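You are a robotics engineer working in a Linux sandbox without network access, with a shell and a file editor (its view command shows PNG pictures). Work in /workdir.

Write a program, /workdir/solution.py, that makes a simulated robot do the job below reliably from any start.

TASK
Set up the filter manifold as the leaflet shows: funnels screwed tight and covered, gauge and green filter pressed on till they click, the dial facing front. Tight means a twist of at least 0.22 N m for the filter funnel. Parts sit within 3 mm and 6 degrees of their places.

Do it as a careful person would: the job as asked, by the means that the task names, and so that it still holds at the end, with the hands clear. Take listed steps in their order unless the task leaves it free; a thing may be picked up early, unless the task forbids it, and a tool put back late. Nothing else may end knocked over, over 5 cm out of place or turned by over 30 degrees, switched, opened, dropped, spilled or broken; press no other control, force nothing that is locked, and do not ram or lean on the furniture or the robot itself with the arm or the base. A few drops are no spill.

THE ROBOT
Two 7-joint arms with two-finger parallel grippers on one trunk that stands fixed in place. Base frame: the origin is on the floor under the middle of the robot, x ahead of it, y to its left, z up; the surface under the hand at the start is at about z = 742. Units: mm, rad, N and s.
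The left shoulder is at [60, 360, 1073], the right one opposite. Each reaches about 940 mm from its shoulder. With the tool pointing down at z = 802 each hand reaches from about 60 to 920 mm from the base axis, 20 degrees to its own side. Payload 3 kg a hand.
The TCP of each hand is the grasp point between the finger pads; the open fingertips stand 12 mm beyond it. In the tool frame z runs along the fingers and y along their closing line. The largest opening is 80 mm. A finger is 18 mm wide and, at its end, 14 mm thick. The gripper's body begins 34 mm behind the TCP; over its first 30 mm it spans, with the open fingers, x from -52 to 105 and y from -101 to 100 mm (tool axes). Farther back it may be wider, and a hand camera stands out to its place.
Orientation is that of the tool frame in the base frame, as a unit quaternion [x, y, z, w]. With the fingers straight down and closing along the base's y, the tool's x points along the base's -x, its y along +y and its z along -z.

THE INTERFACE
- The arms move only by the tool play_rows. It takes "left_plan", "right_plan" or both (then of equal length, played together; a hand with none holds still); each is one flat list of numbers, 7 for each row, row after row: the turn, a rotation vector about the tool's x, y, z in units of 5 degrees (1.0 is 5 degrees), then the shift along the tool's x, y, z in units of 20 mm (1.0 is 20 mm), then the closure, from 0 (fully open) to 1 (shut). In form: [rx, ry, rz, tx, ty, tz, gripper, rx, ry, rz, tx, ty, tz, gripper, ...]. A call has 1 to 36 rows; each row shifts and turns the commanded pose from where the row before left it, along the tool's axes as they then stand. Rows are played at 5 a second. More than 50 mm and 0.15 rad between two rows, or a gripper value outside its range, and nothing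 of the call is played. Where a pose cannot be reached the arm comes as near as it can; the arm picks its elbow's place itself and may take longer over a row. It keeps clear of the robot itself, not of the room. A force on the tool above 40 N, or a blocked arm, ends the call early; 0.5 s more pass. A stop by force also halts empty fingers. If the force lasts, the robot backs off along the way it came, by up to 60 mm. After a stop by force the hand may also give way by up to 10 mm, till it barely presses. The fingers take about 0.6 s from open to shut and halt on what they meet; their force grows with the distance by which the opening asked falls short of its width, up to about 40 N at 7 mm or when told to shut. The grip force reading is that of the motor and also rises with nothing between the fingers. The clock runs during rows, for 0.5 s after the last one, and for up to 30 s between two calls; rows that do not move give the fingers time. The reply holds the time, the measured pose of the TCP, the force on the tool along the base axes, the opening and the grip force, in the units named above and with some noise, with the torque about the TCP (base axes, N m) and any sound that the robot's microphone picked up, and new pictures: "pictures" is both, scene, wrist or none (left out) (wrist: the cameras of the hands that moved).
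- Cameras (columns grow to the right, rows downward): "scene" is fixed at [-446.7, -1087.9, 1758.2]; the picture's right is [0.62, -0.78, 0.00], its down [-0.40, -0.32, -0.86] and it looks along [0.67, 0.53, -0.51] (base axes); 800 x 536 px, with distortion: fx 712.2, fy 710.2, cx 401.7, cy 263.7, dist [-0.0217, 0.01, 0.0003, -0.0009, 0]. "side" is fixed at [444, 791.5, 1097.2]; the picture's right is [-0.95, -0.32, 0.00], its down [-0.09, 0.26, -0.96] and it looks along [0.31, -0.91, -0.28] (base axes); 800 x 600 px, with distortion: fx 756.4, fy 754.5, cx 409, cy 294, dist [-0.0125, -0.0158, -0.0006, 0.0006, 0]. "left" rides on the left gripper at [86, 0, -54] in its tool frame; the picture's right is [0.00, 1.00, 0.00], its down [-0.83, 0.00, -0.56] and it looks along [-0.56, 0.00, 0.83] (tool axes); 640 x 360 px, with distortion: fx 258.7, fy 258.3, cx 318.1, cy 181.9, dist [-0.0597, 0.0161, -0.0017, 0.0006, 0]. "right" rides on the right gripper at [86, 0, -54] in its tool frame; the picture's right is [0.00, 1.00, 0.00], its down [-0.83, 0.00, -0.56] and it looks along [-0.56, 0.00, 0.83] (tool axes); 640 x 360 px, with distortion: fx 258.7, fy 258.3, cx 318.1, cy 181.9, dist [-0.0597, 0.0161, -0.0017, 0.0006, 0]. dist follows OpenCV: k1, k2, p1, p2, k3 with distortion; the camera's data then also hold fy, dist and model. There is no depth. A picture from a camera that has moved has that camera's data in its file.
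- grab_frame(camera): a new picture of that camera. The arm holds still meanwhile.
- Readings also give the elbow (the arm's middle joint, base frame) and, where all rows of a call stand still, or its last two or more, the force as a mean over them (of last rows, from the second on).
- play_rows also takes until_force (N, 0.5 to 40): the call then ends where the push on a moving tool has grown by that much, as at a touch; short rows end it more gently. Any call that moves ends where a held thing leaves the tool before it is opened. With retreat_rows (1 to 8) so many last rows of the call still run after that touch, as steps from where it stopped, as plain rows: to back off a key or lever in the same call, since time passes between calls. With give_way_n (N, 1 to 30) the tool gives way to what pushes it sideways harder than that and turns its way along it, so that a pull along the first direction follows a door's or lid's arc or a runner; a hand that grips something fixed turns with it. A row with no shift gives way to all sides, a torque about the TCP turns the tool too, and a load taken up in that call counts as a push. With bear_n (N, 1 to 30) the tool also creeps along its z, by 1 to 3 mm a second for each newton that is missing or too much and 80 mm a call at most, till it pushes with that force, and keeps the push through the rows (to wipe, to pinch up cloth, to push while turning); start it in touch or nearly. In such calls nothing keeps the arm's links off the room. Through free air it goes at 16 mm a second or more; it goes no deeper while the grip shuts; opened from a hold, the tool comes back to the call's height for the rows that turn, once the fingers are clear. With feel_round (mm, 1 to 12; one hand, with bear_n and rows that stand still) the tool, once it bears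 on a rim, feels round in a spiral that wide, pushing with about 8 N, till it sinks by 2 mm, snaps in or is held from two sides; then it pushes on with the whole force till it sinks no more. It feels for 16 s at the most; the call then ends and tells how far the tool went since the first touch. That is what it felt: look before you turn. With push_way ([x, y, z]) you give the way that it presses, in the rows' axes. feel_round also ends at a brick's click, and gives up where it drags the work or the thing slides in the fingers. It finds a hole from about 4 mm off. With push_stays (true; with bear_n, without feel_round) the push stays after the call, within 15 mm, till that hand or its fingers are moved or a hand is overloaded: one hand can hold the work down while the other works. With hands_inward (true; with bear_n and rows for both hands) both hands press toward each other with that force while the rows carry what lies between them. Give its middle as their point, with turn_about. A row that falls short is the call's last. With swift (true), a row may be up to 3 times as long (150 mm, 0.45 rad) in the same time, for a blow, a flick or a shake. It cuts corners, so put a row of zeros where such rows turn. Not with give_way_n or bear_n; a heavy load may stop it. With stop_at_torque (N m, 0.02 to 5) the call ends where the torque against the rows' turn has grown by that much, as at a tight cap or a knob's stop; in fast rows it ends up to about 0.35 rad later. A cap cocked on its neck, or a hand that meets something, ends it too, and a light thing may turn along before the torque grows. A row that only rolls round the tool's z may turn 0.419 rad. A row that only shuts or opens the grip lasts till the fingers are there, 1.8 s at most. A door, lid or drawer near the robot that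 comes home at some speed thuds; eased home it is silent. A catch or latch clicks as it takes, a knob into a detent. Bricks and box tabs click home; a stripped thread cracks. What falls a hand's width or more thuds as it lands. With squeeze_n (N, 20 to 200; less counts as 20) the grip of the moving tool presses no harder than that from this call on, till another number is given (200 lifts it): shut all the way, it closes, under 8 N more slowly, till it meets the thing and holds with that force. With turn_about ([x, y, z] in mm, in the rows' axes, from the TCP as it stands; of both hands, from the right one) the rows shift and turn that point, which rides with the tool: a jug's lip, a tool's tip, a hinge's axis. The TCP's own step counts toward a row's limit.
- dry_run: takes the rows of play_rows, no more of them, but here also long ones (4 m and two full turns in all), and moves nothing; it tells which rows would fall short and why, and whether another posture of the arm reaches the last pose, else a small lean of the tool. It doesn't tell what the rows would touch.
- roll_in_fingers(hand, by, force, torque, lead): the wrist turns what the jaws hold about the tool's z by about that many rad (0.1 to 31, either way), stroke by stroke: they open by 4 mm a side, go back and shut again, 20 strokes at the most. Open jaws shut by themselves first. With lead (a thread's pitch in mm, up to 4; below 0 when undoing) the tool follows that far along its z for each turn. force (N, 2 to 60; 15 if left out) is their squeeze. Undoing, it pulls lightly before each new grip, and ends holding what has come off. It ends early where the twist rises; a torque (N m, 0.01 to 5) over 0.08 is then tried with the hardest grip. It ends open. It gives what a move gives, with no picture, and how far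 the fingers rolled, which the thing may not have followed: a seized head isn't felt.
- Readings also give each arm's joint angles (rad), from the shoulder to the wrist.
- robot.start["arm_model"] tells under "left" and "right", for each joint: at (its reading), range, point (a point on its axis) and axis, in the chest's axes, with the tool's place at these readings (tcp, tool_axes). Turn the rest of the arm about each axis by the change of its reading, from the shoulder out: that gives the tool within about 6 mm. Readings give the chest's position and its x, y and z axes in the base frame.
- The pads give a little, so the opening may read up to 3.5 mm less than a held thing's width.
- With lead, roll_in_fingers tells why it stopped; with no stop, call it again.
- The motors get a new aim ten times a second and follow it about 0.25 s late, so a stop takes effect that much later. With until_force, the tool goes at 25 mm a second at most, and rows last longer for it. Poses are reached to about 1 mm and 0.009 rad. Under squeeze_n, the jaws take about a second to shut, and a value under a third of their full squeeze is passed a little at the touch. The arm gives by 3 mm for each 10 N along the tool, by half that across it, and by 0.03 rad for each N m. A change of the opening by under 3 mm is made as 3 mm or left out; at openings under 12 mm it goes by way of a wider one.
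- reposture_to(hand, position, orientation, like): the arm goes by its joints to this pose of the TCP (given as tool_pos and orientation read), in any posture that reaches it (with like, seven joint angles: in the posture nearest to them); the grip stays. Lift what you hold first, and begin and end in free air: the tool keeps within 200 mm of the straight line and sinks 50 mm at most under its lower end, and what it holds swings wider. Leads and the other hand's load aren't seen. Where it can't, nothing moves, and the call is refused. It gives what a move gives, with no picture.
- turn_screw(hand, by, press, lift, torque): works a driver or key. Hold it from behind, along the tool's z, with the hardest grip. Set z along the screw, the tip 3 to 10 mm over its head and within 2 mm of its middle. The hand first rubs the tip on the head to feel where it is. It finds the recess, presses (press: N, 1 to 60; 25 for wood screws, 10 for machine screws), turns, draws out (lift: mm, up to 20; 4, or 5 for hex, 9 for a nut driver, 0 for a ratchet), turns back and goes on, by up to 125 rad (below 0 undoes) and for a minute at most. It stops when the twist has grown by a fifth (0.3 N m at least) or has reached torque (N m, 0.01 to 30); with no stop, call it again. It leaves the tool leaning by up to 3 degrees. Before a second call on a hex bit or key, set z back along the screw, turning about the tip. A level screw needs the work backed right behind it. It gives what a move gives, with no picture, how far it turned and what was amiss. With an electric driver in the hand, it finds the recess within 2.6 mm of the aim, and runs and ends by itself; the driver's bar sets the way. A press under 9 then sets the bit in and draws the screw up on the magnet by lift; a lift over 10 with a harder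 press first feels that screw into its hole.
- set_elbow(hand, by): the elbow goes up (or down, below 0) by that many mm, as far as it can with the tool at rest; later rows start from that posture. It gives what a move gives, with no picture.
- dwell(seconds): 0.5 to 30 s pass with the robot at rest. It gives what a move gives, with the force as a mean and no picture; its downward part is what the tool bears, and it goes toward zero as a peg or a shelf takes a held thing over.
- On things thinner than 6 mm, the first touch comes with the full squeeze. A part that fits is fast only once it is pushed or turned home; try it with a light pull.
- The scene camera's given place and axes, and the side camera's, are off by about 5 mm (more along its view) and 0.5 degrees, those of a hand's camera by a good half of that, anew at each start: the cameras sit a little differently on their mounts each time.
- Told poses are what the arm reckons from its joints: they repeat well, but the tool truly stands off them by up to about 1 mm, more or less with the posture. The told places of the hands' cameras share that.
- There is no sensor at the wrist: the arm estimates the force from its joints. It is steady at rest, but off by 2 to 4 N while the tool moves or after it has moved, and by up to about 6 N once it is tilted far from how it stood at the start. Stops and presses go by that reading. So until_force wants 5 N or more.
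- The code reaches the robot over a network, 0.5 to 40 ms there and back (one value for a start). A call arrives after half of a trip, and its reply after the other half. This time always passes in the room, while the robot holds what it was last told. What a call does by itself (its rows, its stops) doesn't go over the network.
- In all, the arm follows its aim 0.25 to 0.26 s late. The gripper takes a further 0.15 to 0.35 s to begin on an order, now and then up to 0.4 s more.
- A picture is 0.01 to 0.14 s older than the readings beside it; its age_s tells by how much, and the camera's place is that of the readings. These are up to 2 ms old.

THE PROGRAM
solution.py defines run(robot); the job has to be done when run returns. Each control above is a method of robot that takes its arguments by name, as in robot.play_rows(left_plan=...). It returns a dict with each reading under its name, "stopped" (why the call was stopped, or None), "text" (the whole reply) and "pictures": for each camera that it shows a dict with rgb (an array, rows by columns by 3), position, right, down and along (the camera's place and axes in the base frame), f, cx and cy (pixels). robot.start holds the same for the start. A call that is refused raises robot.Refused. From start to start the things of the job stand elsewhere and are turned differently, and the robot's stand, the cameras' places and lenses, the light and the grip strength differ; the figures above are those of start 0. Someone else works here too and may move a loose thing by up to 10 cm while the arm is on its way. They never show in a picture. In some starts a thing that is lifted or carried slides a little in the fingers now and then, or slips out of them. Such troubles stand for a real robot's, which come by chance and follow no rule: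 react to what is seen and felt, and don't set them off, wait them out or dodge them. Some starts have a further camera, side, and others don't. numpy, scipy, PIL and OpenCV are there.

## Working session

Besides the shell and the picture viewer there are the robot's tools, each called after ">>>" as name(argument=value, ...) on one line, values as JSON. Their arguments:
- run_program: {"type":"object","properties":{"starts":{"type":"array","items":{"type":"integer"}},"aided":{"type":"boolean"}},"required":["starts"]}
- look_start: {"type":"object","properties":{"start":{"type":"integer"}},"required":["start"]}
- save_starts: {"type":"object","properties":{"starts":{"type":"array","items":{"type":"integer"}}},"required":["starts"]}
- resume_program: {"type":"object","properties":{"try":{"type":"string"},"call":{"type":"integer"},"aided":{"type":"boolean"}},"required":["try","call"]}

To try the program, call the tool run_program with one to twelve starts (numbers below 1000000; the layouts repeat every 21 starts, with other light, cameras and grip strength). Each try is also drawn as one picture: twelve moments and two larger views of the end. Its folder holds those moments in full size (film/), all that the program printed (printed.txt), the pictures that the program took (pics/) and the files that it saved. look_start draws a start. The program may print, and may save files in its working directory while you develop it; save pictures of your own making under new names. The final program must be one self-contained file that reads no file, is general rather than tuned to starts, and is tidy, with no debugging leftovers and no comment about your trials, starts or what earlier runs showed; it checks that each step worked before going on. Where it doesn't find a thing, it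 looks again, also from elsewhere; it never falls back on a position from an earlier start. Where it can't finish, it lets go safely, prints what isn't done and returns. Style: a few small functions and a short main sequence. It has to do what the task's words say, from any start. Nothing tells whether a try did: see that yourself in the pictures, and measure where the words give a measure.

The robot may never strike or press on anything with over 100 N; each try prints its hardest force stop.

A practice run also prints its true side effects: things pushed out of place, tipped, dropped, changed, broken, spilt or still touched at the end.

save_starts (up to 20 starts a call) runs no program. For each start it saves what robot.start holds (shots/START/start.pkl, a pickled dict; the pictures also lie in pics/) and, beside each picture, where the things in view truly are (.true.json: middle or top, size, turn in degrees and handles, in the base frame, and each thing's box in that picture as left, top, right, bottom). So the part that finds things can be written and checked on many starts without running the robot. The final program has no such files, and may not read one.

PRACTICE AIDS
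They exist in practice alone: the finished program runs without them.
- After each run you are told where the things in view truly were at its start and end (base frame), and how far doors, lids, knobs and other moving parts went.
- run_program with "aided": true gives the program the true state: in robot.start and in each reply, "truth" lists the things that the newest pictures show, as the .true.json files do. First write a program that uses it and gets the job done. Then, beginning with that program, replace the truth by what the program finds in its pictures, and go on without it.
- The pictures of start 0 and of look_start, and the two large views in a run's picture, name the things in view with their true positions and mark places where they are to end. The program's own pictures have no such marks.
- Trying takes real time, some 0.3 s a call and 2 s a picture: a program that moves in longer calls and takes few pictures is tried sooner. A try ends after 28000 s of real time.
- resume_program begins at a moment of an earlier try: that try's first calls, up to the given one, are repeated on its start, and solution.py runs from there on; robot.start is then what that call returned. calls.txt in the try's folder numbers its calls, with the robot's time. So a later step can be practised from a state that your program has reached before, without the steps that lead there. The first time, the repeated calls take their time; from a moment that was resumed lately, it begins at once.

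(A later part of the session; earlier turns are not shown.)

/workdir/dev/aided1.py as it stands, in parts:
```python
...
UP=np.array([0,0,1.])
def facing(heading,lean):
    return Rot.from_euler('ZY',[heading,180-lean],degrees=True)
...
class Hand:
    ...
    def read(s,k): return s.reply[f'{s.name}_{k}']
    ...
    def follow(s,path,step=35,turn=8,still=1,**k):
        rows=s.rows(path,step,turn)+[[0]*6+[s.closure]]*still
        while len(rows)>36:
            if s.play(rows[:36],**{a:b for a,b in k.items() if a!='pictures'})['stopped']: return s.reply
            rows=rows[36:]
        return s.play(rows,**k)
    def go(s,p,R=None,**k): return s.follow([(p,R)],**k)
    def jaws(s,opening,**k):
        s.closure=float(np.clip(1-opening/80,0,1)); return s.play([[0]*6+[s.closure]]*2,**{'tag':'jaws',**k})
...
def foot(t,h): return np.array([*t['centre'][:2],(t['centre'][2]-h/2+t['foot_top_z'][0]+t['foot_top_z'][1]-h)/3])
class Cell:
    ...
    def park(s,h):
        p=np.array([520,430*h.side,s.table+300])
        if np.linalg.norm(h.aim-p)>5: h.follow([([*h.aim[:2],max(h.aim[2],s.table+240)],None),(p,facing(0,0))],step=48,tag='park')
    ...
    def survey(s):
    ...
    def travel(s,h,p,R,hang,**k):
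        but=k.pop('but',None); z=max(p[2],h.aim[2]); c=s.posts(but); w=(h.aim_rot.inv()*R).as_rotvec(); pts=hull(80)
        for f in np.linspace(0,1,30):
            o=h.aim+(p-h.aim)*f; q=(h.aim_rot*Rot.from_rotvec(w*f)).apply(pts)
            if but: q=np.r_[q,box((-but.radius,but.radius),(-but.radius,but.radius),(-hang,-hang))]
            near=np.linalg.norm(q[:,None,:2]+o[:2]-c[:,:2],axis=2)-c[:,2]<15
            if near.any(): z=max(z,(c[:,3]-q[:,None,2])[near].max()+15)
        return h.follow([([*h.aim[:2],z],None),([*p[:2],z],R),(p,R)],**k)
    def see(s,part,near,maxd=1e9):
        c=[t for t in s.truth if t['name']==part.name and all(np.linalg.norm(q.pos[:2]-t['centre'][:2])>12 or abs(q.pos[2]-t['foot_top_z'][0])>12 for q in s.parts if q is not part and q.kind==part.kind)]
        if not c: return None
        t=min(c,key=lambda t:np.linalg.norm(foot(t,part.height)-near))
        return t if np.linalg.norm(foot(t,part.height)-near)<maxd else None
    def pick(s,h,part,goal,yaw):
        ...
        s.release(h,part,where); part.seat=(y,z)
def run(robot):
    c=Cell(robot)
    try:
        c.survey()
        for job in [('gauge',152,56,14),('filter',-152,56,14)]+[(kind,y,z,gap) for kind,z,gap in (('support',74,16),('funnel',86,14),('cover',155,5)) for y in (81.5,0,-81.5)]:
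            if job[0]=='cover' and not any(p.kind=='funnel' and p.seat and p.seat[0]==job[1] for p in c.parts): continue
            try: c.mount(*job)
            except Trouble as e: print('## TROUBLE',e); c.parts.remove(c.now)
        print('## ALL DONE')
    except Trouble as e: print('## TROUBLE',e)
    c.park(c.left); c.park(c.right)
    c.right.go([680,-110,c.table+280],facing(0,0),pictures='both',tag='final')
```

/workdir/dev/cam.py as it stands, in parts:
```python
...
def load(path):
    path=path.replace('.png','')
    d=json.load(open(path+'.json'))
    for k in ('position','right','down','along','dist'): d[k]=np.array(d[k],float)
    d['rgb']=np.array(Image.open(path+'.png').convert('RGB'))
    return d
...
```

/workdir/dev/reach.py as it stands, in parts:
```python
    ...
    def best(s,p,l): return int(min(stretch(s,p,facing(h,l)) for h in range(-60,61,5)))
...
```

```bash
cd /workdir && cut -c1-330 runs/013_start0/printed.txt | sed 's/stopped in row/S/; s/the force on the tool changed.*//' | sed -n '28,80p'; echo; cut -c1-250 runs/013_start2/printed.txt | sed 's/stopped in row/S/; s/the force on the tool changed.*//' | sed -n '42,75p'; cat runs/013_start0/calls.txt | sed -n 30,50p | cut -c1-200
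```

```text
20 press l t 38.8 [829.1  23.9 843.2] d [ 1.7 -0.7 13.8] [-0.  -0.7 -0. ] F [-2.15, 2.36, 17.95] T [0.19, -0.11, 0.1] o 43.2 40.1 ['heard: snap']
## snap [-2.1, 2.5, 17.9]
21  l t 40.1 [829.1  23.9 843.2] d [ 1.7 -0.7  1. ] [-0.  -0.4 -0. ] F [2.5, -1.6, 2.0] T [0.05, -0.22, 0.11] o 43.2 39.7 
22 open gauge l t 41.4 [827.9  25.  842. ] d [ 0.5  0.4 -0.2] [-0.  -0.4 -0. ] F [2.17, -0.77, 1.01] T [0.04, -0.03, 0.08] o 56.1 0.2 
23 done gauge l t 43.0 [828.2  24.5 919.2] d [ 0.8 -0.1  0. ] [-0.  -0.4 -0. ] F [1.5, 0.4, 0.3] T [-0.09, 0.09, 0.06] o 56.1 0.1 
## placed gauge [ 0.  -0.8 -0.2] 0 0.0
## plan filter left 0.1 10 [  0.  -10.    8.8 672.2] [  0.  -20.   33.6 625.8]
24 over filter l t 46.3 [819.  155.2 859.2] d [1.  0.2 0.2] [ 0.1 -0.1 -0.1] F [0.6, 0.4, -0.8] T [-0.15, -0.05, 0.15] o 74.2 0.0 
25 near filter l t 47.8 [819.4 153.9 797.1] d [ 1.4 -0.1  0.1] [ 0.1 -0.1 -0. ] F [0.4, -0.5, -1.0] T [-0.06, -0.02, 0.07] o 74.2 0.0 
26 at filter l t 49.1 [818.2 154.7 771.9] d [1.6 0.6 0. ] [ 0.1 -0.1 -0. ] F [1.3, 1.1, -1.3] T [-0.11, 0.02, 0.2] o 74.2 0.1 
27 grip filter l t 51.0 [818.2 154.7 771.9] d [1.6 0.6 0. ] [ 0.1 -0.1 -0. ] F [1.45, 0.87, -1.4] T [-0.07, 0.02, 0.19] o 48.2 40.1 
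## inhand filter [ 0.4 -0.7  1.9] 0 -91.0
28 lift filter l t 52.3 [817.9 154.6 793.6] d [ 1.3  0.5 -0.3] [ 0.1 -0.1 -0. ] F [-0.1, 0.2, -1.9] T [0.02, -0.18, -0.02] o 48.2 39.9 
29 above filter l t 56.0 [636.7 -97.6 804.3] d [ 0.7  0.4 -0.7] [-0.  -0.2  0. ] F [1.0, -0.4, 1.2] T [0.04, -0.07, 0.31] o 48.2 40.3 
## inhand filter [ 0.9 -0.6  2.2] 0 -101.0
30 hover filter l t 57.6 [636.8 -98.  781.9] d [ 0.8  0.  -0.8] [-0.  -0.2  0. ] F [0.1, -0.1, 0.3] T [-0.04, -0.14, 0.23] o 48.2 40.1 
## inhand filter [ 1.1 -0.3  1.7] 0 -101.0
31 hover filter l t 58.7 [636.9 -97.8 774.5] d [ 0.9  0.2 -0.2] [-0.  -0.2  0. ] F [0.3, 0.0, 0.7] T [-0.05, 0.1, 0.15] o 48.2 40.3 
## inhand filter [ 0.1 -0.2  1.5] 0 -101.0
32 touch filter l t 61.1 [636.8 -97.5 767.7] d [1.8 0.5 4. ] [-0.  -0.2  0. ] F [0.7, -0.6, -0.2] T [0.07, 0.02, 0.19] o 48.2 40.6 ["S 9 (left hand): 
## inhand filter [ 0.9 -0.7  1.6] 0 -101.0
## touch filter [0. 0. 0.]
33 open filter l t 62.2 [636.8 -97.5 767.6] d [ 0.   0.  -0.1] [0. 0. 0.] F [0.61, -0.76, -0.21] T [0.09, 0.01, 0.2] o 62.0 0.1 
34 done filter l t 63.8 [636.2 -97.7 844.4] d [-0.6 -0.2 -0.3] [0. 0. 0.] F [1.9, -0.3, 0.2] T [0.11, 0.05, 0.03] o 62.0 0.0 
## placed filter [0. 0. 0.] 0 -8.0
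35 park l t 67.5 [ 518.9  429.9 1041. ] d [-1.1 -0.1 -1. ] [-0.2  0.  -0.2] F [1.9, -0.9, -0.2] T [0.03, 0.13, 0.15] o 62.0 0.0 
## plan filter right 0.6 10 [  0.   10.   33.6 524.3] [  0.5  30.    8.4 640.4]
36 over filter r t 72.3 [637.9 -98.2 855.9] d [ 1.9 -0.2  0.9] [ 0.1 -0.2 -0.1] F [-0.3, -0.1, 0.2] T [0.2, 0.04, 0.08] o 73.9 0.1 
## TROUBLE toppled {'name': 'pump guard filter', 'centre': [661.0, -143.0, 764.0], 'size': [50.0, 50.0, 48.0], 'yaw': -115.0, 'tilt': 56, 'foot_top_z': [723.0, 806.0]}
37 park r t 76.0 [ 520.3 -429.7 1042.2] d [0.3 0.3 0.2] [-0.2 -0.5 -0.3] F [0.1, -0.1, 1.0] T [0.12, 0.18, -0.07] o 73.9 0.2 
## plan support left 0.0 10 [  0.   -5.   39.6 492.9] [  0.  -20.   34.6 625.7]
38 over support l t 79.8 [654.5 262.2 837.2] d [-0.5 -0.8 -0.8] [-0.1 -0.1  0. ] F [-0.9, -0.7, 0.8] T [0.01, -0.2, 0.27] o 62.0 0.1 
39 near support l t 81.0 [654.5 262.5 798. ] d [-0.5 -0.5 -1. ] [-0.  -0.1  0. ] F [-0.5, -0.4, -0.1] T [-0.07, -0.1, 0.07] o 62.0 0.0 
40 at support l t 82.3 [655.4 263.3 774.2] d [-0.1 -0.2 -0.8] [-0.  0.  0.] F [0.1, -0.4, 0.7] T [-0.1, -0.14, 0.2] o 62.0 0.0 
41 grip support l t 83.8 [655.4 263.2 774.2] d [-0.1 -0.3 -0.8] [-0.  0.  0.] F [-0.03, -0.32, 0.67] T [-0.1, -0.12, 0.2] o 38.6 39.9 
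## inhand support [ 2.8 -0.2 13.9] 0 -91.0
42 lift support l t 85.2 [655.3 263.3 796. ] d [-0.2 -0.2 -1. ] [-0.  0.  0.] F [0.4, -0.6, -2.4] T [0.18, -0.02, 0.02] o 38.6 40.1 
43 above support l t 88.9 [636.  -98.6 805.7] d [ 0.  -0.6 -0.3] [-0.2 -0.2 -0.1] F [0.24, 0.11, -0.67] T [-0.01, -0.23, 0.14] o 38.6 39.8 
## inhand support [ 2.5 -0.3 14.5] 0 -106.0
44 hover support l t 90.4 [635.7 -97.8 783.4] d [-0.3 -0.8 -0.6] [-0.2 -0.2 -0.1] F [1.1, -0.5, -1.0] T [-0.04, -0.09, 0.35] o 38.6 40.0 
## inhand support [ 3.1 -0.4 14.1] 0 -106.0
45 hover support l t 91.6 [637.  -97.7 775.7] d [ 0.  -0.7 -0.3] [-0.2 -0.2 -0.1] F [0.7, 0.4, 0.8] T [0.09, -0.07, 0.12] o 38.6 39.7 
## inhand support [ 2.5 -0.2 14.5] 0 -106.0
46 touch support l t 93.7 [636.7 -97.6 769.2] d [ 0.7 -0.6  3.5] [-0.4 -0.3 -0.1] F [-0.7, 1.0, 5.2] T [0.05, -0.09, 0.16] o 38.6 39.9 
## inhand support [ 3.1 -0.6 13.9] 0 -106.0
## touch support [0. 0. 0.]
47 open support l t 95.5 [636.5 -97.5 769.2] d [ 0.5 -0.5  3.5] [-0.2 -0.2 -0.1] F [0.36, 0.49, 0.12] T [-0.04, -0.1, 0.16] o 51.5 0.1 
48 done support l t 96.8 [636.1 -96.9 819.3] d [ 0.1  0.1 -0.4] [ 0.  -0.1 -0.1] F [-0.1, 0.1, -1.2] T [0.06, -0.29, 0.06] o 51.5 0.1 
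## placed support [0. 0. 0.] 0 -13.0
49 park l t 100.7 [ 519.2  430.3 1041.1] d [-0.8  0.3 -0.9] [-0.  -0.1  0. ] F [1.8, -1.3, 1.2] T [0.16, 0.15, 0.06] o 51.5 0.0 
## plan support right 12.4 20 [  0.   10.   16.4 500.8] [  8.3  25.    5.3 676.7]
50 over support r t 105.7 [638.  -97.9 834.3] d [2.  0.1 1.3] [ 0.   0.  -0.3] F [0.1, -1.3, 1.9] T [0.21, 0.06, 0.1] o 64.0 0.1 
51 near support r t 106.8 [638.2 -98.6 795. ] d [ 2.2 -0.6  1. ] [ 0.   0.  -0.3] F [0.3, 0.6, 1.0] T [0.04, 0.04, 0.05] o 64.0 0.1 

## inhand filter [ 1.7 -0.3  1.4] 1 -104.0
30 hover filter l t 61.5 [ 627.2 -131.1  782.5] d [ 0.2 -1.1  1.2] [ 0.  -0.3  0.1] F [-0.1, 0.2, -0.3] T [-0.03, 0.17, 0.06] o 48.5 30.0 
## inhand filter [ 1.8 -0.3  2.1] 1 -104.0
31 hover filter l t 62.6 [ 627.6 -129.8  773.5] d [ 0.6 -0.8  0.5] [ 0.  -0.3  0.1] F [-0.8, 0.4, -1.4] T [-0.03, 0.14, -0.03] o 48.5 29.8 
## inhand filter [ 1.1 -0.4  2.3] 1 -104.0
32 touch filter l t 64.9 [ 627.2 -129.9  768.4] d [ 1.2 -0.9  4.7] [ 0.  -0.3  0.1] F [-1.2, -0.1, -1.0] T [0.01, 0.08, -0.02] o 48.5 30.4 ["S 8 (left hand): 
## inhand filter [ 1.7 -0.5  2. ] 1 -104.0
## touch filter [0.  0.  0.3]
33 open filter l t 66.2 [ 627.2 -129.9  768.3] d [ 0.   0.  -0.1] [0. 0. 0.] F [-1.1, -0.02, -1.04] T [0.0, 0.09, -0.03] o 61.4 0.1 
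34 done filter l t 67.8 [ 627.6 -129.7  845.9] d [0.4 0.2 0.5] [0. 0. 0.] F [-0.2, 2.2, -3.8] T [-0.15, 0.11, -0.19] o 61.4 0.0 
## placed filter [0. 0. 0.] 0 -8.0
35 park l t 71.7 [ 518.8  430.2 1041.4] d [-1.2  0.2 -0.6] [-0.1 -0.1  0.1] F [-1.0, -0.7, -0.8] T [0.12, 0.05, -0.13] o 61.4 0.1 
## plan filter right 0.6 10 [  0.   10.   33.6 502.7] [  0.6  30.   10.4 619.8]
36 over filter r t 76.5 [ 626.7 -129.7  854.6] d [ 0.7  0.3 -0.4] [ 0.1 -0.5 -0.2] F [-1.7, 1.6, 0.4] T [-0.18, -0.18, -0.04] o 74.2 0.1 
## MOVED filter [  8. -57.   0.] {'name': 'pump guard filter', 'centre': [634.0, -187.0, 766.0], 'size': [50.0, 50.0, 48.0], 'yaw': -104.0, 'tilt': 0, 'foot_top_z': [742.0, 790.0]}
## plan filter right 0.6 10 [  0.   10.   33.6 491.1] [  0.6  30.   10.4 619.8]
37 over filter r t 78.4 [ 634.1 -187.1  854.4] d [ 0.1 -0.1 -0.6] [ 0.1 -0.5 -0.2] F [-3.44, 1.71, -1.91] T [-0.04, -0.48, -0.1] o 74.2 0.1 
## MOVED filter [  2. -19.   0.] {'name': 'pump guard filter', 'centre': [636.0, -206.0, 766.0], 'size': [50.0, 50.0, 48.0], 'yaw': -104.0, 'tilt': 0, 'foot_top_z': [742.0, 790.0]}
## plan filter right 0.6 10 [  0.    5.   33.6 488.2] [  0.6  30.   10.4 619.8]
38 over filter r t 80.1 [ 636.4 -205.9  854.7] d [ 0.4  0.1 -0.3] [ 0.  -0.4 -0.1] F [-1.53, 0.07, -1.91] T [0.09, -0.25, 0.04] o 74.2 0.0 
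39 near filter r t 81.6 [ 637.5 -205.9  791.9] d [ 1.5  0.1 -1.1] [ 0.  -0.4 -0.1] F [0.3, 0.8, -2.0] T [-0.17, -0.08, 0.0] o 74.2 0.1 
40 at filter r t 83.0 [ 635.1 -206.   768. ] d [ 0.6  0.1 -1.1] [ 0.  -0.4 -0.1] F [-1.9, 1.3, -1.7] T [-0.14, -0.25, -0.04] o 74.2 0.1 
41 grip filter r t 84.9 [ 635.1 -206.1  768. ] d [ 0.6  0.  -1.1] [ 0.  -0.4 -0.1] F [-1.89, 1.3, -1.68] T [-0.13, -0.23, -0.03] o 48.6 29.8 
## inhand filter [-0.5  0.   2.1] 0 -104.0
42 lift filter r t 86.2 [ 635.9 -206.6  790.2] d [ 1.4 -0.5 -0.9] [ 0.  -0.4 -0.1] F [-1.0, 1.7, 0.0] T [-0.23, -0.27, -0.13] o 48.6 30.2 
43 above filter r t 89.4 [ 795.5 -355.9  873.6] d [0.4 0.3 0.6] [-0.1 -0.3 -0.2] F [-1.63, 0.68, -1.25] T [-0.1, -0.12, -0.1] o 48.6 30.0 
## inhand filter [-0.9 -0.8  1.8] 0 -79.0
44 hover filter r t 91.0 [ 794.  -356.3  849.3] d [ 0.8  0.  -0. ] [-0.1 -0.3 -0.2] F [-2.2, 1.0, -1.7] T [-0.13, -0.29, 0.0] o 48.6 30.4 
## inhand filter [-0.6 -0.2  2.4] 0 -79.0
45 hover filter r t 92.1 [ 794.1 -356.5  843.1] d [0.8 0.  0.8] [-0.1 -0.3 -0.2] F [-2.2, 0.4, -1.3] T [0.03, -0.19, -0.06] o 48.6 30.0 
## inhand filter [-0.6 -0.   2.2] 0 -79.0
46 touch filter r t 95.9 [ 794.5 -356.   825.5] d [1.1 0.7 6.2] [-0.1 -0.3 -0.2] F [-2.5, -0.4, 0.8] T [-0.04, -0.29, -0.11] o 48.6 30.2 ["S 16 (right hand): 
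## inhand filter [-0.8 -0.7  2.7] 0 -79.0
## touch filter [0.9 0.2 1.3]
30 57.6 s play_rows
31 58.7 s play_rows
32 61.1 s play_rows
33 62.2 s play_rows
34 63.8 s play_rows
35 67.5 s play_rows
36 72.3 s play_rows
37 76.0 s play_rows
38 79.8 s play_rows
39 81.0 s play_rows
40 82.3 s play_rows
41 83.8 s play_rows
42 85.2 s play_rows
43 88.9 s play_rows
44 90.4 s play_rows
45 91.6 s play_rows
46 93.7 s play_rows
47 95.5 s play_rows
48 96.8 s play_rows
49 100.7 s play_rows
50 105.7 s play_rows
```

```bash
cd /workdir && cut -c1-330 runs/013_start0/printed.txt | sed 's/stopped in row/S/; s/the force on the tool changed.*//' | sed -n '80,88p'; for r in runs/013*; do echo $r; grep '## inhand' $r/printed.txt | cut -c11- | tr -s ' ' | tr '\n' ';' | sed 's/\[ /[/g'| cut -c1-100000 | python3 -c "
import sys,re,numpy as np
prev=None
for x in sys.stdin.read().split(';'):
    m=re.match(r'(\w+) \[(.*)\] (\S+) (\S+)',x)
    if not m: continue
    v=np.array(m[2].split(),float)
    if int(m[3])>1 or (prev and prev[0]==m[1] and np.abs(v-prev[1]).max()>2): print('  ',x,prev[1])
    prev=(m[1],v)
"; done; python3 - <<'E'
import json
L=json.load(open('/workdir/runs/013_start0/log.json'))
for e in L:
    if 30<e['n']<70:
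        print(e['n'],e['tag'],[(t['name'][-7:],t['centre'],t['tilt'],t['yaw']) for t in e['truth'] if t['name'] in('pump guard filter','membrane support') and t['centre'][1]<100])
E
ls runs/013_start0/pics | head -90 | tr '\n' ' '
```

```text
51 near support r t 106.8 [638.2 -98.6 795. ] d [ 2.2 -0.6  1. ] [ 0.   0.  -0.3] F [0.3, 0.6, 1.0] T [0.04, 0.04, 0.05] o 64.0 0.1 
52 at support r t 108.2 [637.9 -96.8 784.5] d [ 4.1  0.6 16.5] [-1.2 -1.3 -0.8] F [-4.4, -2.9, 30.2] T [-1.0, -0.13, 0.07] o 64.4 1.0 
53 grip support r t 109.9 [636.2 -97.8 768.8] d [ 2.4 -0.4  0.8] [-0.1 -0.3 -0.1] F [-1.63, -0.45, 15.11] T [0.0, -0.09, -0.07] o 0.0 30.7 
## TROUBLE grip
54 park r t 113.8 [ 520.1 -430.8 1042.6] d [ 0.1 -0.8  0.6] [ 0.  -0.3 -0. ] F [0.3, 1.5, -0.2] T [-0.07, 0.0, 0.03] o 0.0 30.6 
## plan support left 0.0 10 [  0.   -5.   39.6 589.9] [  0.  -20.   34.6 625.7]
55 over support l t 118.4 [755.2 261.5 837.7] d [ 0.2  0.5 -0.3] [-0.  -0.2 -0.1] F [0.2, 0.1, -1.1] T [0.03, -0.06, 0.23] o 63.4 0.0 
56 near support l t 119.5 [755.2 261.4 799.4] d [0.2 0.4 0.4] [-0.  -0.2 -0.1] F [0.3, 0.9, 0.4] T [-0.05, -0.11, 0.12] o 63.4 0.1 
57 at support l t 120.9 [755.5 261.  773.8] d [0.7 0.4 0.2] [-0.  -0.2 -0.1] F [0.4, 0.2, 0.7] T [-0.03, -0.09, 0.22] o 63.4 0.0 
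runs/013_start0
   support [1.8 -0.7 13.5] 0 -102.0 [ 3.9 -0.7 14.1]
runs/013_start15
   support [6. -0.9 12.7] 0 -98.0 [ 2.1  0.6 13.5]
   support [2.2 0.9 13.2] 0 -88.0 [ 6.7 -0.5 13.1]
   funnel [13.3 -0.3 29.6] 0 -88.0 [16.4  0.6 28.5]
runs/013_start2
   filter [-0.5 0. 2.1] 0 -104.0 [ 1.7 -0.5  2. ]
   support [5.2 0.3 13.3] 0 -95.0 [ 2.1 -0.3 13.1]
   support [3.1 0.5 14.3] 0 -110.0 [ 5.2 -0.4 13.2]
runs/013_start4
   support [5.4 -1.3 12.8] 0 -104.0 [ 2.3  0.1 13.9]
   support [2.2 0.1 14. ] 1 -89.0 [ 6.5 -0.4 12.3]
   cover [2. -1. 11.5] 0 -88.0 [ 5.8 -0.4  9.9]
31 hover filter [(' filter', [637.0, -98.0, 773.0], 0, -101.0)]
32 touch filter [(' filter', [636.0, -98.0, 766.0], 0, -101.0)]
34 done filter [(' filter', [636.0, -98.0, 766.0], 0, -101.0)]
36 over filter [(' filter', [661.0, -143.0, 764.0], 56, -115.0)]
38 over support [(' filter', [658.0, -139.0, 763.0], 57, -118.0)]
39 near support [(' filter', [658.0, -139.0, 763.0], 57, -118.0)]
41 grip support [(' filter', [658.0, -139.0, 763.0], 57, -118.0)]
43 above support [('support', [636.0, -99.0, 791.0], 0, -106.0), (' filter', [658.0, -139.0, 763.0], 57, -118.0)]
44 hover support [('support', [635.0, -98.0, 769.0], 0, -106.0), (' filter', [658.0, -139.0, 763.0], 57, -118.0)]
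45 hover support [('support', [637.0, -98.0, 761.0], 0, -106.0), (' filter', [658.0, -139.0, 763.0], 57, -118.0)]
46 touch support [('support', [636.0, -98.0, 755.0], 0, -106.0), (' filter', [658.0, -139.0, 763.0], 57, -118.0)]
48 done support [('support', [636.0, -98.0, 755.0], 0, -106.0), (' filter', [658.0, -139.0, 763.0], 57, -118.0)]
50 over support [('support', [636.0, -98.0, 755.0], 0, -106.0), (' filter', [658.0, -139.0, 763.0], 57, -118.0)]
51 near support [('support', [636.0, -98.0, 755.0], 0, -106.0), (' filter', [658.0, -139.0, 763.0], 57, -118.0)]
53 grip support [('support', [618.0, -42.0, 755.0], 180, 95.0), (' filter', [705.0, -225.0, 764.0], 56, -78.0)]
55 over support [('support', [618.0, -42.0, 755.0], 180, 95.0), (' filter', [696.0, -239.0, 763.0], 56, -31.0)]
56 near support [('support', [618.0, -42.0, 755.0], 180, 95.0), (' filter', [696.0, -239.0, 763.0], 56, -31.0)]
58 grip support [('support', [618.0, -42.0, 755.0], 180, 95.0), (' filter', [696.0, -239.0, 763.0], 56, -31.0)]
60 above support [('support', [618.0, -42.0, 755.0], 180, 95.0), ('support', [636.0, -97.0, 792.0], 0, -106.0), (' filter', [696.0, -239.0, 763.0], 56, -31.0)]
61 hover support [('support', [618.0, -42.0, 755.0], 180, 95.0), ('support', [636.0, -99.0, 769.0], 0, -106.0), (' filter', [696.0, -239.0, 763.0], 56, -31.0)]
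62 hover support [('support', [618.0, -42.0, 755.0], 180, 95.0), ('support', [636.0, -97.0, 761.0], 0, -106.0), (' filter', [696.0, -239.0, 763.0], 56, -31.0)]
63 touch support [('support', [618.0, -42.0, 755.0], 180, 95.0), ('support', [637.0, -99.0, 755.0], 0, -106.0), (' filter', [696.0, -239.0, 763.0], 56, -31.0)]
65 done support [('support', [618.0, -42.0, 755.0], 180, 95.0), ('support', [637.0, -99.0, 755.0], 0, -106.0), (' filter', [696.0, -239.0, 763.0], 56, -31.0)]
67 over support [('support', [618.0, -42.0, 755.0], 180, 95.0), ('support', [637.0, -99.0, 755.0], 0, -106.0), (' filter', [696.0, -239.0, 763.0], 56, -31.0)]
68 near support [('support', [618.0, -42.0, 755.0], 180, 95.0), ('support', [637.0, -99.0, 755.0], 0, -106.0), (' filter', [696.0, -239.0, 763.0], 56, -31.0)]
000_left.json 000_left.png 000_right.json 000_right.png 000_scene.json 000_scene.png 000_side.json 000_side.png 002_left.json 002_left.png 005_right.json 005_right.png 006_right.json 006_right.png 009_left.json 009_left.png 010_left.json 010_left.png 013_left.json 013_left.png 015_left.json 015_left.png 017_left.json 017_left.png 018_left.json 018_left.png 019_left.json 019_left.png 029_left.json 029_left.png 031_left.json 031_left.png 032_left.json 032_left.png 035_left.json 035_left.png 037_left.json 037_left.png 039_left.json 039_left.png 040_left.json 040_left.png 041_left.json 041_left.png 044_left.json 044_left.png 047_right.json 047_right.png 050_left.json 050_left.png 051_left.json 051_left.png 054_left.json 054_left.png 056_left.json 056_left.png 058_left.json 058_left.png 059_left.json 059_left.png 060_left.json 060_left.png 063_left.json 063_left.png 066_right.json 066_right.png 067_right.json 067_right.png 070_right.json 070_right.png 073_left.json 073_left.png 074_left.json 074_left.png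 077_left.json 077_left.png 079_left.json 079_left.png 081_left.json 081_left.png 082_left.json 082_left.png 083_left.json 083_left.png 085_left.json 085_left.png 088_right.json 088_right.png 090_right.json 090_right.png 
```

```bash
cd /workdir && cat > dev/data.py <<'E'
import json,glob,numpy as np,sys
from PIL import Image
from scipy.spatial.transform import Rotation as Rot
def entries(run):
    L=json.load(open(run+'/log.json')); out=[]
    files=[(f,json.load(open(f))) for f in sorted(glob.glob(run+'/pics/*_left.json')+glob.glob(run+'/pics/*_right.json'),key=lambda f:int(f.split('/')[-1].split('_')[0]))]
    i=0
    for e in L:
        for j in range(i,len(files)):
            f,d=files[j]
            if e['hand'] in f and np.abs(np.array(d['position'])-e['cam']).max()<.06:
                e['file']=f[:-5]+'.png'; e['data']=d; e['run']=run; out.append(e); i=j+1; break
    return out
def pic(e):
    d=dict(e['data']); d['rgb']=np.array(Image.open(e['file']).convert('RGB')); return d
def tile(ims,cols,out='/tmp/m.png'):
    h=max(i.shape[0] for i in ims); w=max(i.shape[1] for i in ims)
    W=np.zeros((h*((len(ims)+cols-1)//cols),w*cols,3),np.uint8)
    for k,i in enumerate(ims): W[(k//cols)*h:(k//cols)*h+i.shape[0],(k%cols)*w:(k%cols)*w+i.shape[1]]=i
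    Image.fromarray(W).save(out)
E
cat > /tmp/a.py <<'E'
import sys; sys.path.insert(0,'dev')
from data import *
ims=[]
for r in sorted(glob.glob('runs/013*')):
    E=entries(r); print(len(E),E[0]['data'])
    ims+=[pic(e)['rgb'][::-1,::-1] for e in E if e['tag']=='survey']
tile(ims,3)
E=entries('runs/013_start4'); ims=[]
for k in ('gauge','filter','support','funnel','cover'):
    for t in ('over','grip','hover'):
        c=[e for e in E if e['tag']==t+' '+k]; ims.append(pic(c[-1 if t=='hover' else 0])['rgb'][::-1,::-1])
tile(ims,3,'/tmp/n.png')
E
python3 /tmp/a.py
```

```text
121 {'position': [605.2, 231.2, 1089.6], 'right': [0.0002, 1.0, 0.0015], 'down': [0.9122, -0.0008, 0.4096], 'along': [0.4096, 0.0012, -0.9122], 'f': 258.7, 'cx': 318.1, 'cy': 181.9, 'fy': 258.3, 'dist': [-0.0597, 0.0161, -0.0017, 0.0006, 0], 'model': 'radial', 'age_s': 0.041}
136 {'position': [605.3, 231.7, 1089.3], 'right': [0.0021, 1.0, 0.0007], 'down': [0.9124, -0.0022, 0.4093], 'along': [0.4093, -0.0001, -0.9124], 'f': 258.7, 'cx': 318.1, 'cy': 181.9, 'fy': 258.3, 'dist': [-0.0597, 0.0161, -0.0017, 0.0006, 0], 'model': 'radial', 'age_s': 0.017}
130 {'position': [605.4, 230.9, 1089.7], 'right': [-0.0021, 1.0, 0.0019], 'down': [0.9116, 0.0012, 0.411], 'along': [0.411, 0.0026, -0.9116], 'f': 258.7, 'cx': 318.1, 'cy': 181.9, 'fy': 258.3, 'dist': [-0.0597, 0.0161, -0.0017, 0.0006, 0], 'model': 'radial', 'age_s': 0.04}
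136 {'position': [605.2, 230.7, 1088.7], 'right': [-0.0002, 1.0, 0.0032], 'down': [0.9128, -0.0012, 0.4084], 'along': [0.4084, 0.003, -0.9127], 'f': 258.7, 'cx': 318.1, 'cy': 181.9, 'fy': 258.3, 'dist': [-0.0597, 0.0161, -0.0017, 0.0006, 0], 'model': 'radial', 'age_s': 0.045}
```

View /tmp/m.png

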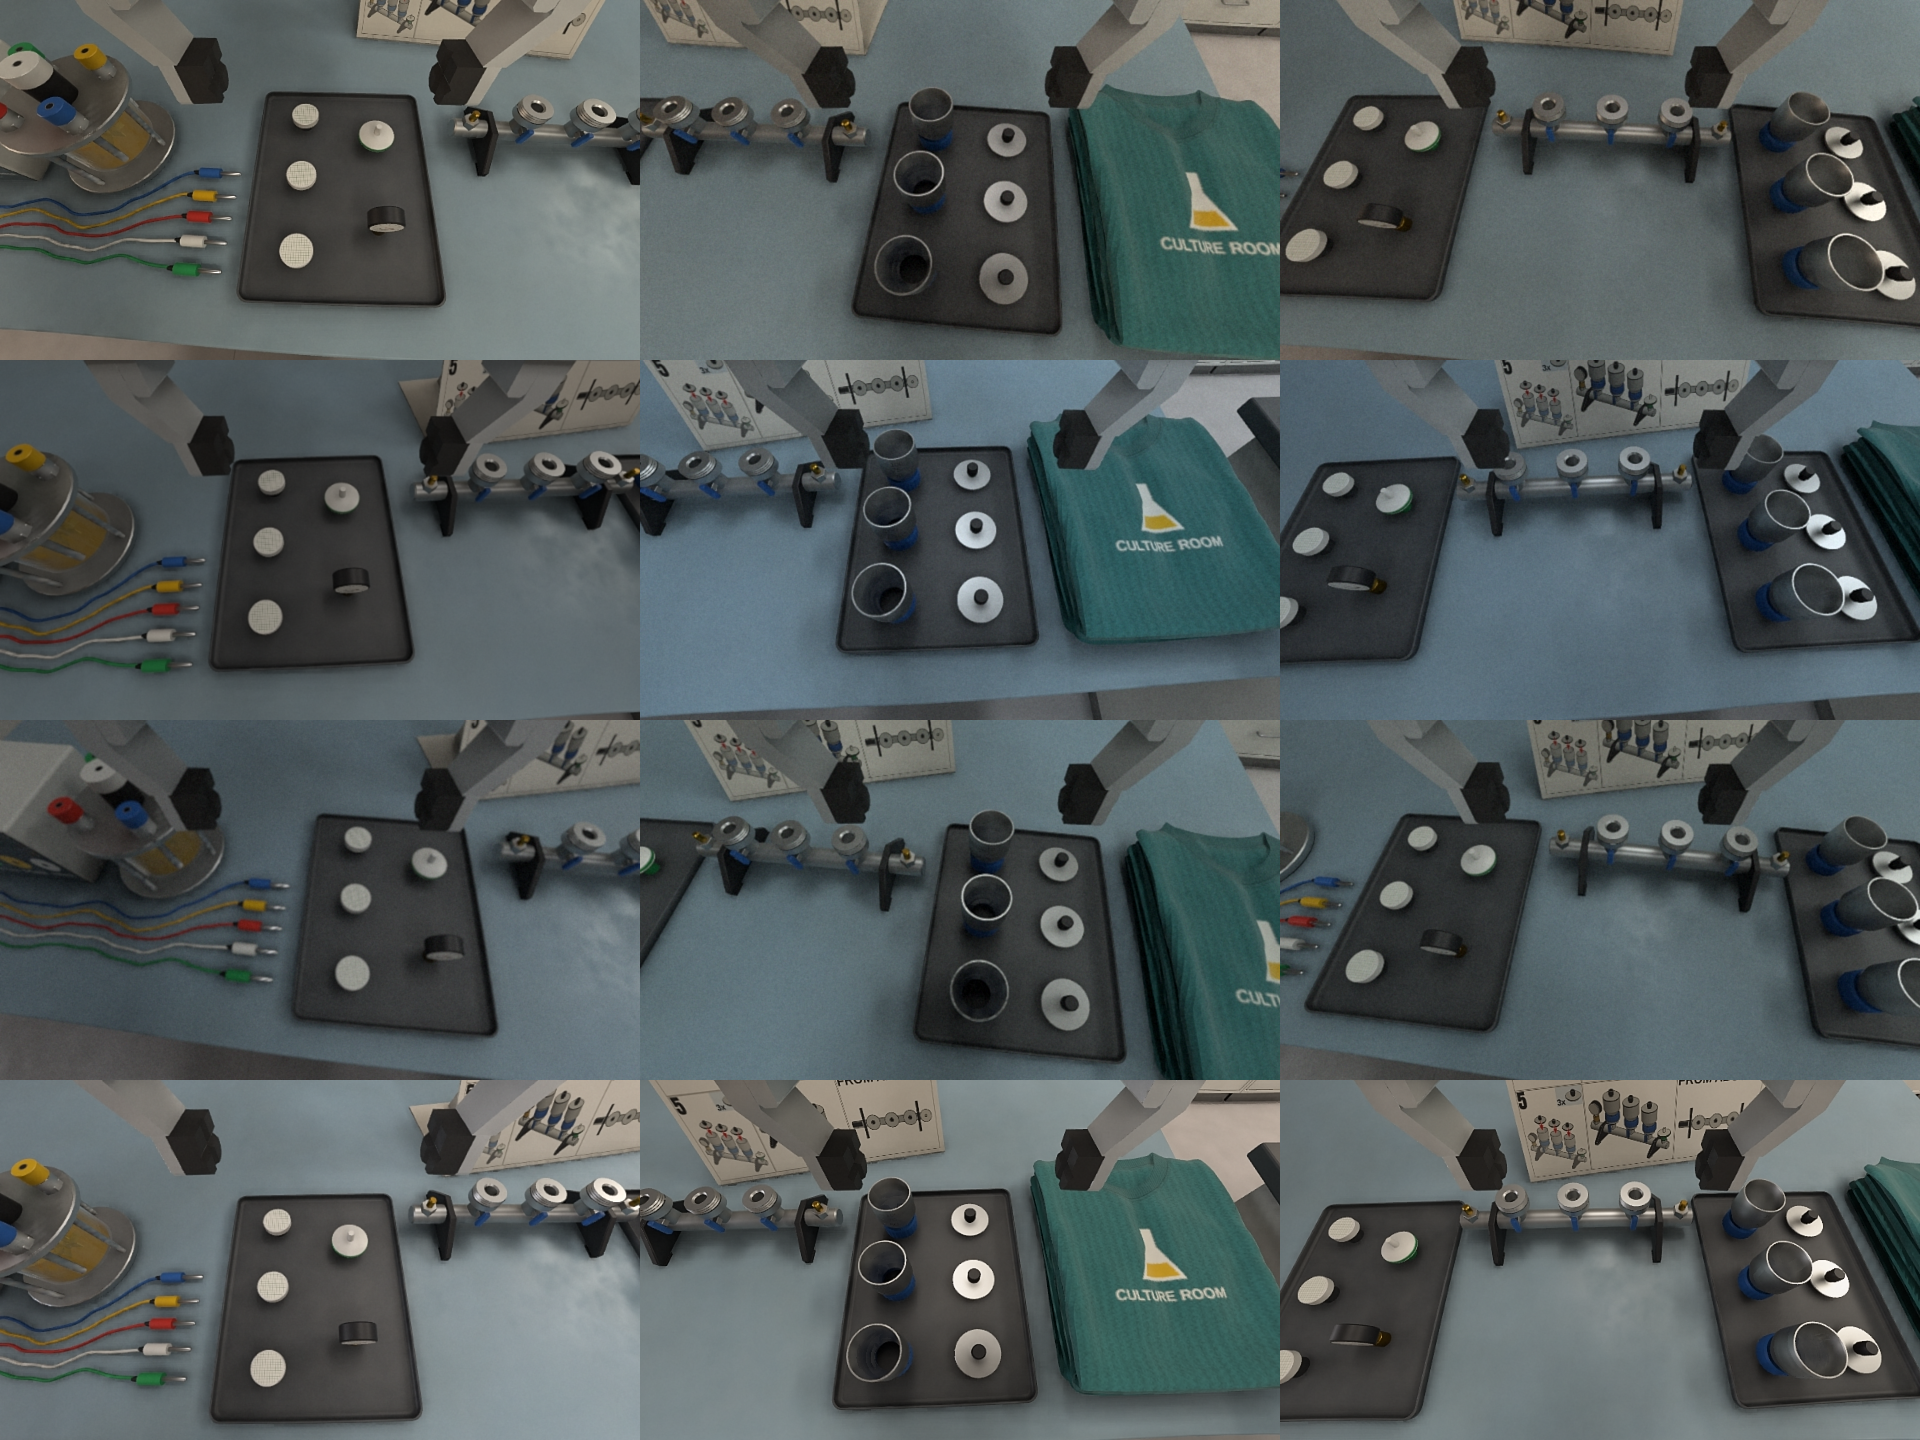

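View /tmp/n.png

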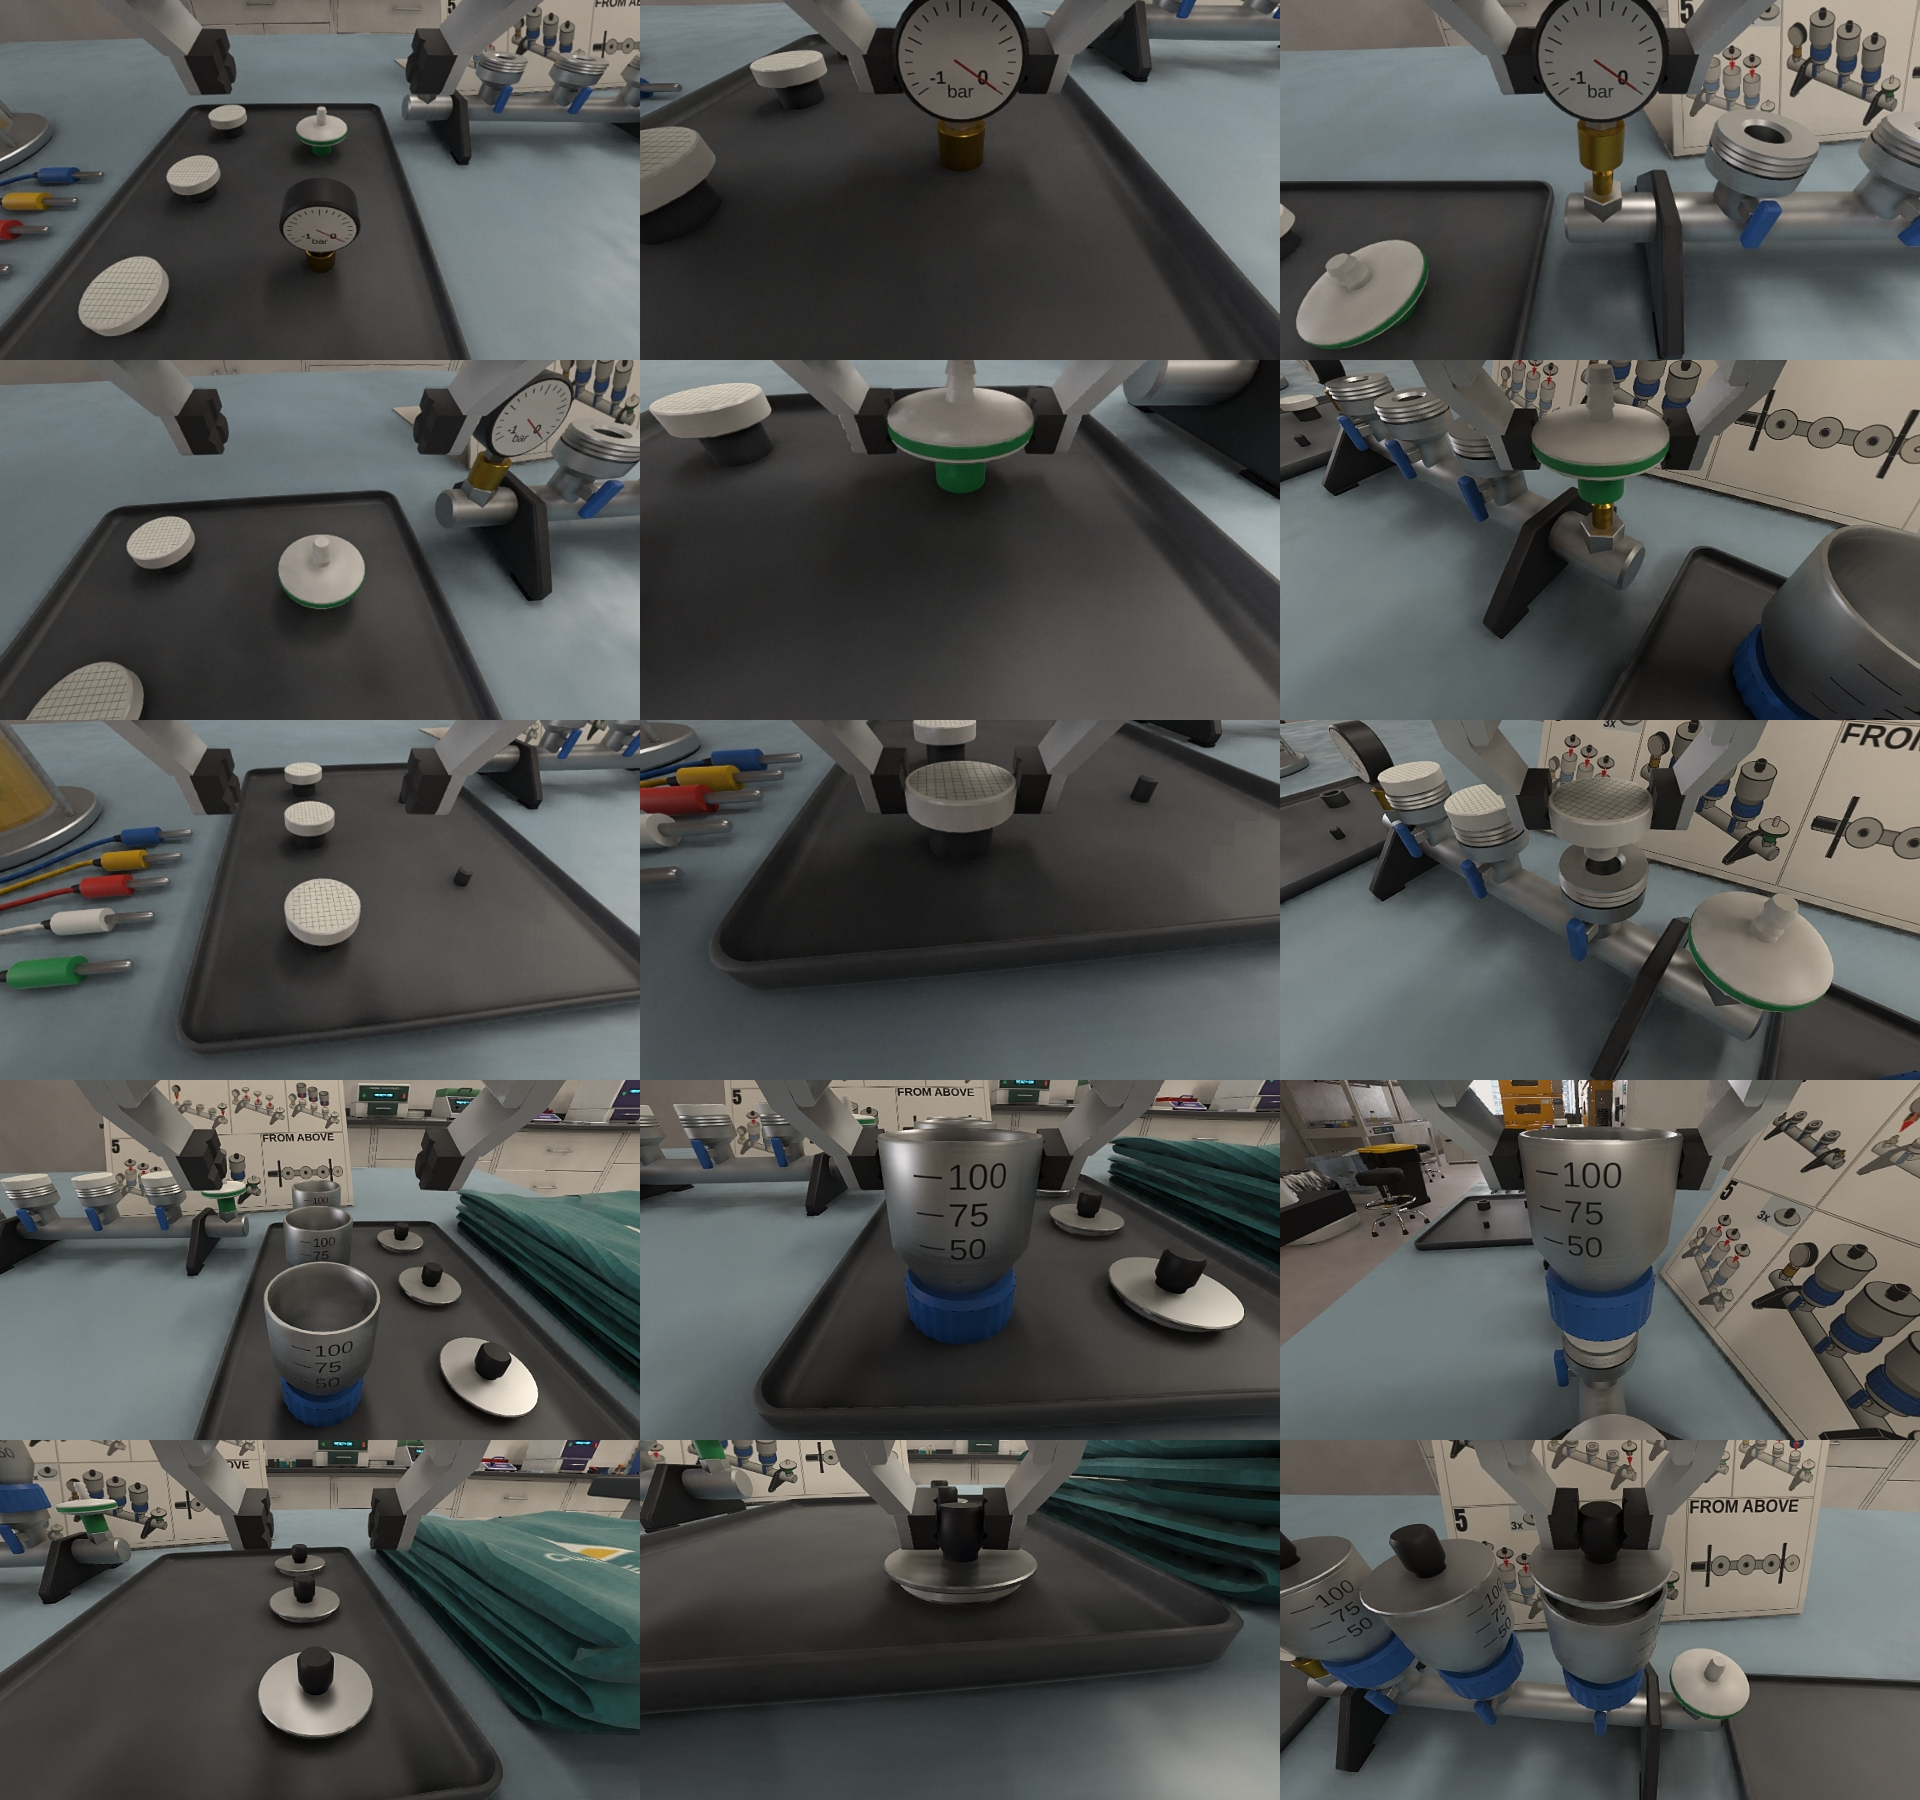

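```bash
cd /workdir && python3 - <<'E'
s=open('dev/aided1.py').read()
s=s[:s.index('def run(robot)')]
s+='''
def att(h,l,r): return facing(h,l)*Rot.from_euler('z',r,degrees=True)
def run(robot):
    c=Cell(robot); c.survey(); rng=np.random.default_rng(int(c.M[0]*7+c.M[1]+5000))
    L,R=c.left,c.right
    c.park(R); P=np.array([620,c.M[1]+30,c.table+190])
    L.closure=.5; R.closure=.3
    for h in (L,R):
        h.follow([(h.aim+(P+[0,70*h.side,0]-h.aim)*f,att(-90*h.side*f,90*f*f,45*f)) for f in np.linspace(.2,1,5)],tag='flip'); print(h.read('joint angles'))
    L.go(P,step=10,pictures='both',tag='flip')
    for d in (30,10,0,-10): R.go(P-[0,d,0],step=10,pictures='wrist' if d in(30,0) else 'none',tag='flip')
    for h in (R,L):
        h.go(P+[0,70*h.side,0]); q=np.array([520,430*h.side,c.table+300])
        h.follow([(q+(h.aim-q)*f,att(-90*h.side*f,90*f*f,45*f)) for f in np.linspace(.8,0,5)],tag='flip'); print(h.read('joint angles'))
    for kind in ('gauge','filter','support','support','support','funnel','funnel','funnel','cover','cover','cover'):
        part=min((p for p in c.parts if p.kind==kind and not hasattr(p,'done')),key=lambda p:p.pos[0]); part.done=1
        h=L if part.pos[1]>0 else R; best=None
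        for i in range(12):
            q=np.array([rng.uniform(610,720),c.M[1]+h.side*rng.uniform(-60,300),c.table])
            d=min(np.linalg.norm((p.pos-q)[:2]) for p in c.parts if p is not part)
            if best is None or d>best[0]: best=(d,q)
        q=best[1]; hgt=rng.uniform(25,130)
        try: Rr,lean,hd=c.pick(h,part,q,0)
        except Trouble as e: print('## TROUBLE',e); continue
        tilt=rng.uniform(-15,15) if kind not in('funnel','cover') else rng.choice([5,-25,-60])
        if tilt==-60: hgt=120; tilt=-50 if kind=='funnel' else -75
        c.travel(h,q+UP*(part.grip+hgt+(60 if tilt<-40 else 0)),Rr,part.grip,but=part)
        h.go(q+UP*(part.grip+hgt),facing(hd+(90 if tilt<-40 else 0),lean+tilt))
        h.jaws(80); h.go(h.aim+UP*70)
        h.go([660,q[1],c.table+280],facing(0,-10),still=8,pictures='wrist',tag='find '+kind)
        t=c.see(part,q); print('## drop',kind,round(hgt),round(tilt),t and (np.array(t['centre'])-q).round(),t and t['tilt'])
        if t and t['centre'][2]>c.table:
            part.pos=foot(t,part.height)
            for a in (-20,30): h.go([*t['centre'][:2],c.table+140],facing(-a*h.side,0),pictures='wrist',tag='lying '+kind)
            h.go(h.aim+UP*60)
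    c.survey()
'''
open('solution.py','w').write(s); open('dev/drop.py','w').write(s)
E
```

```text
(no output)
```

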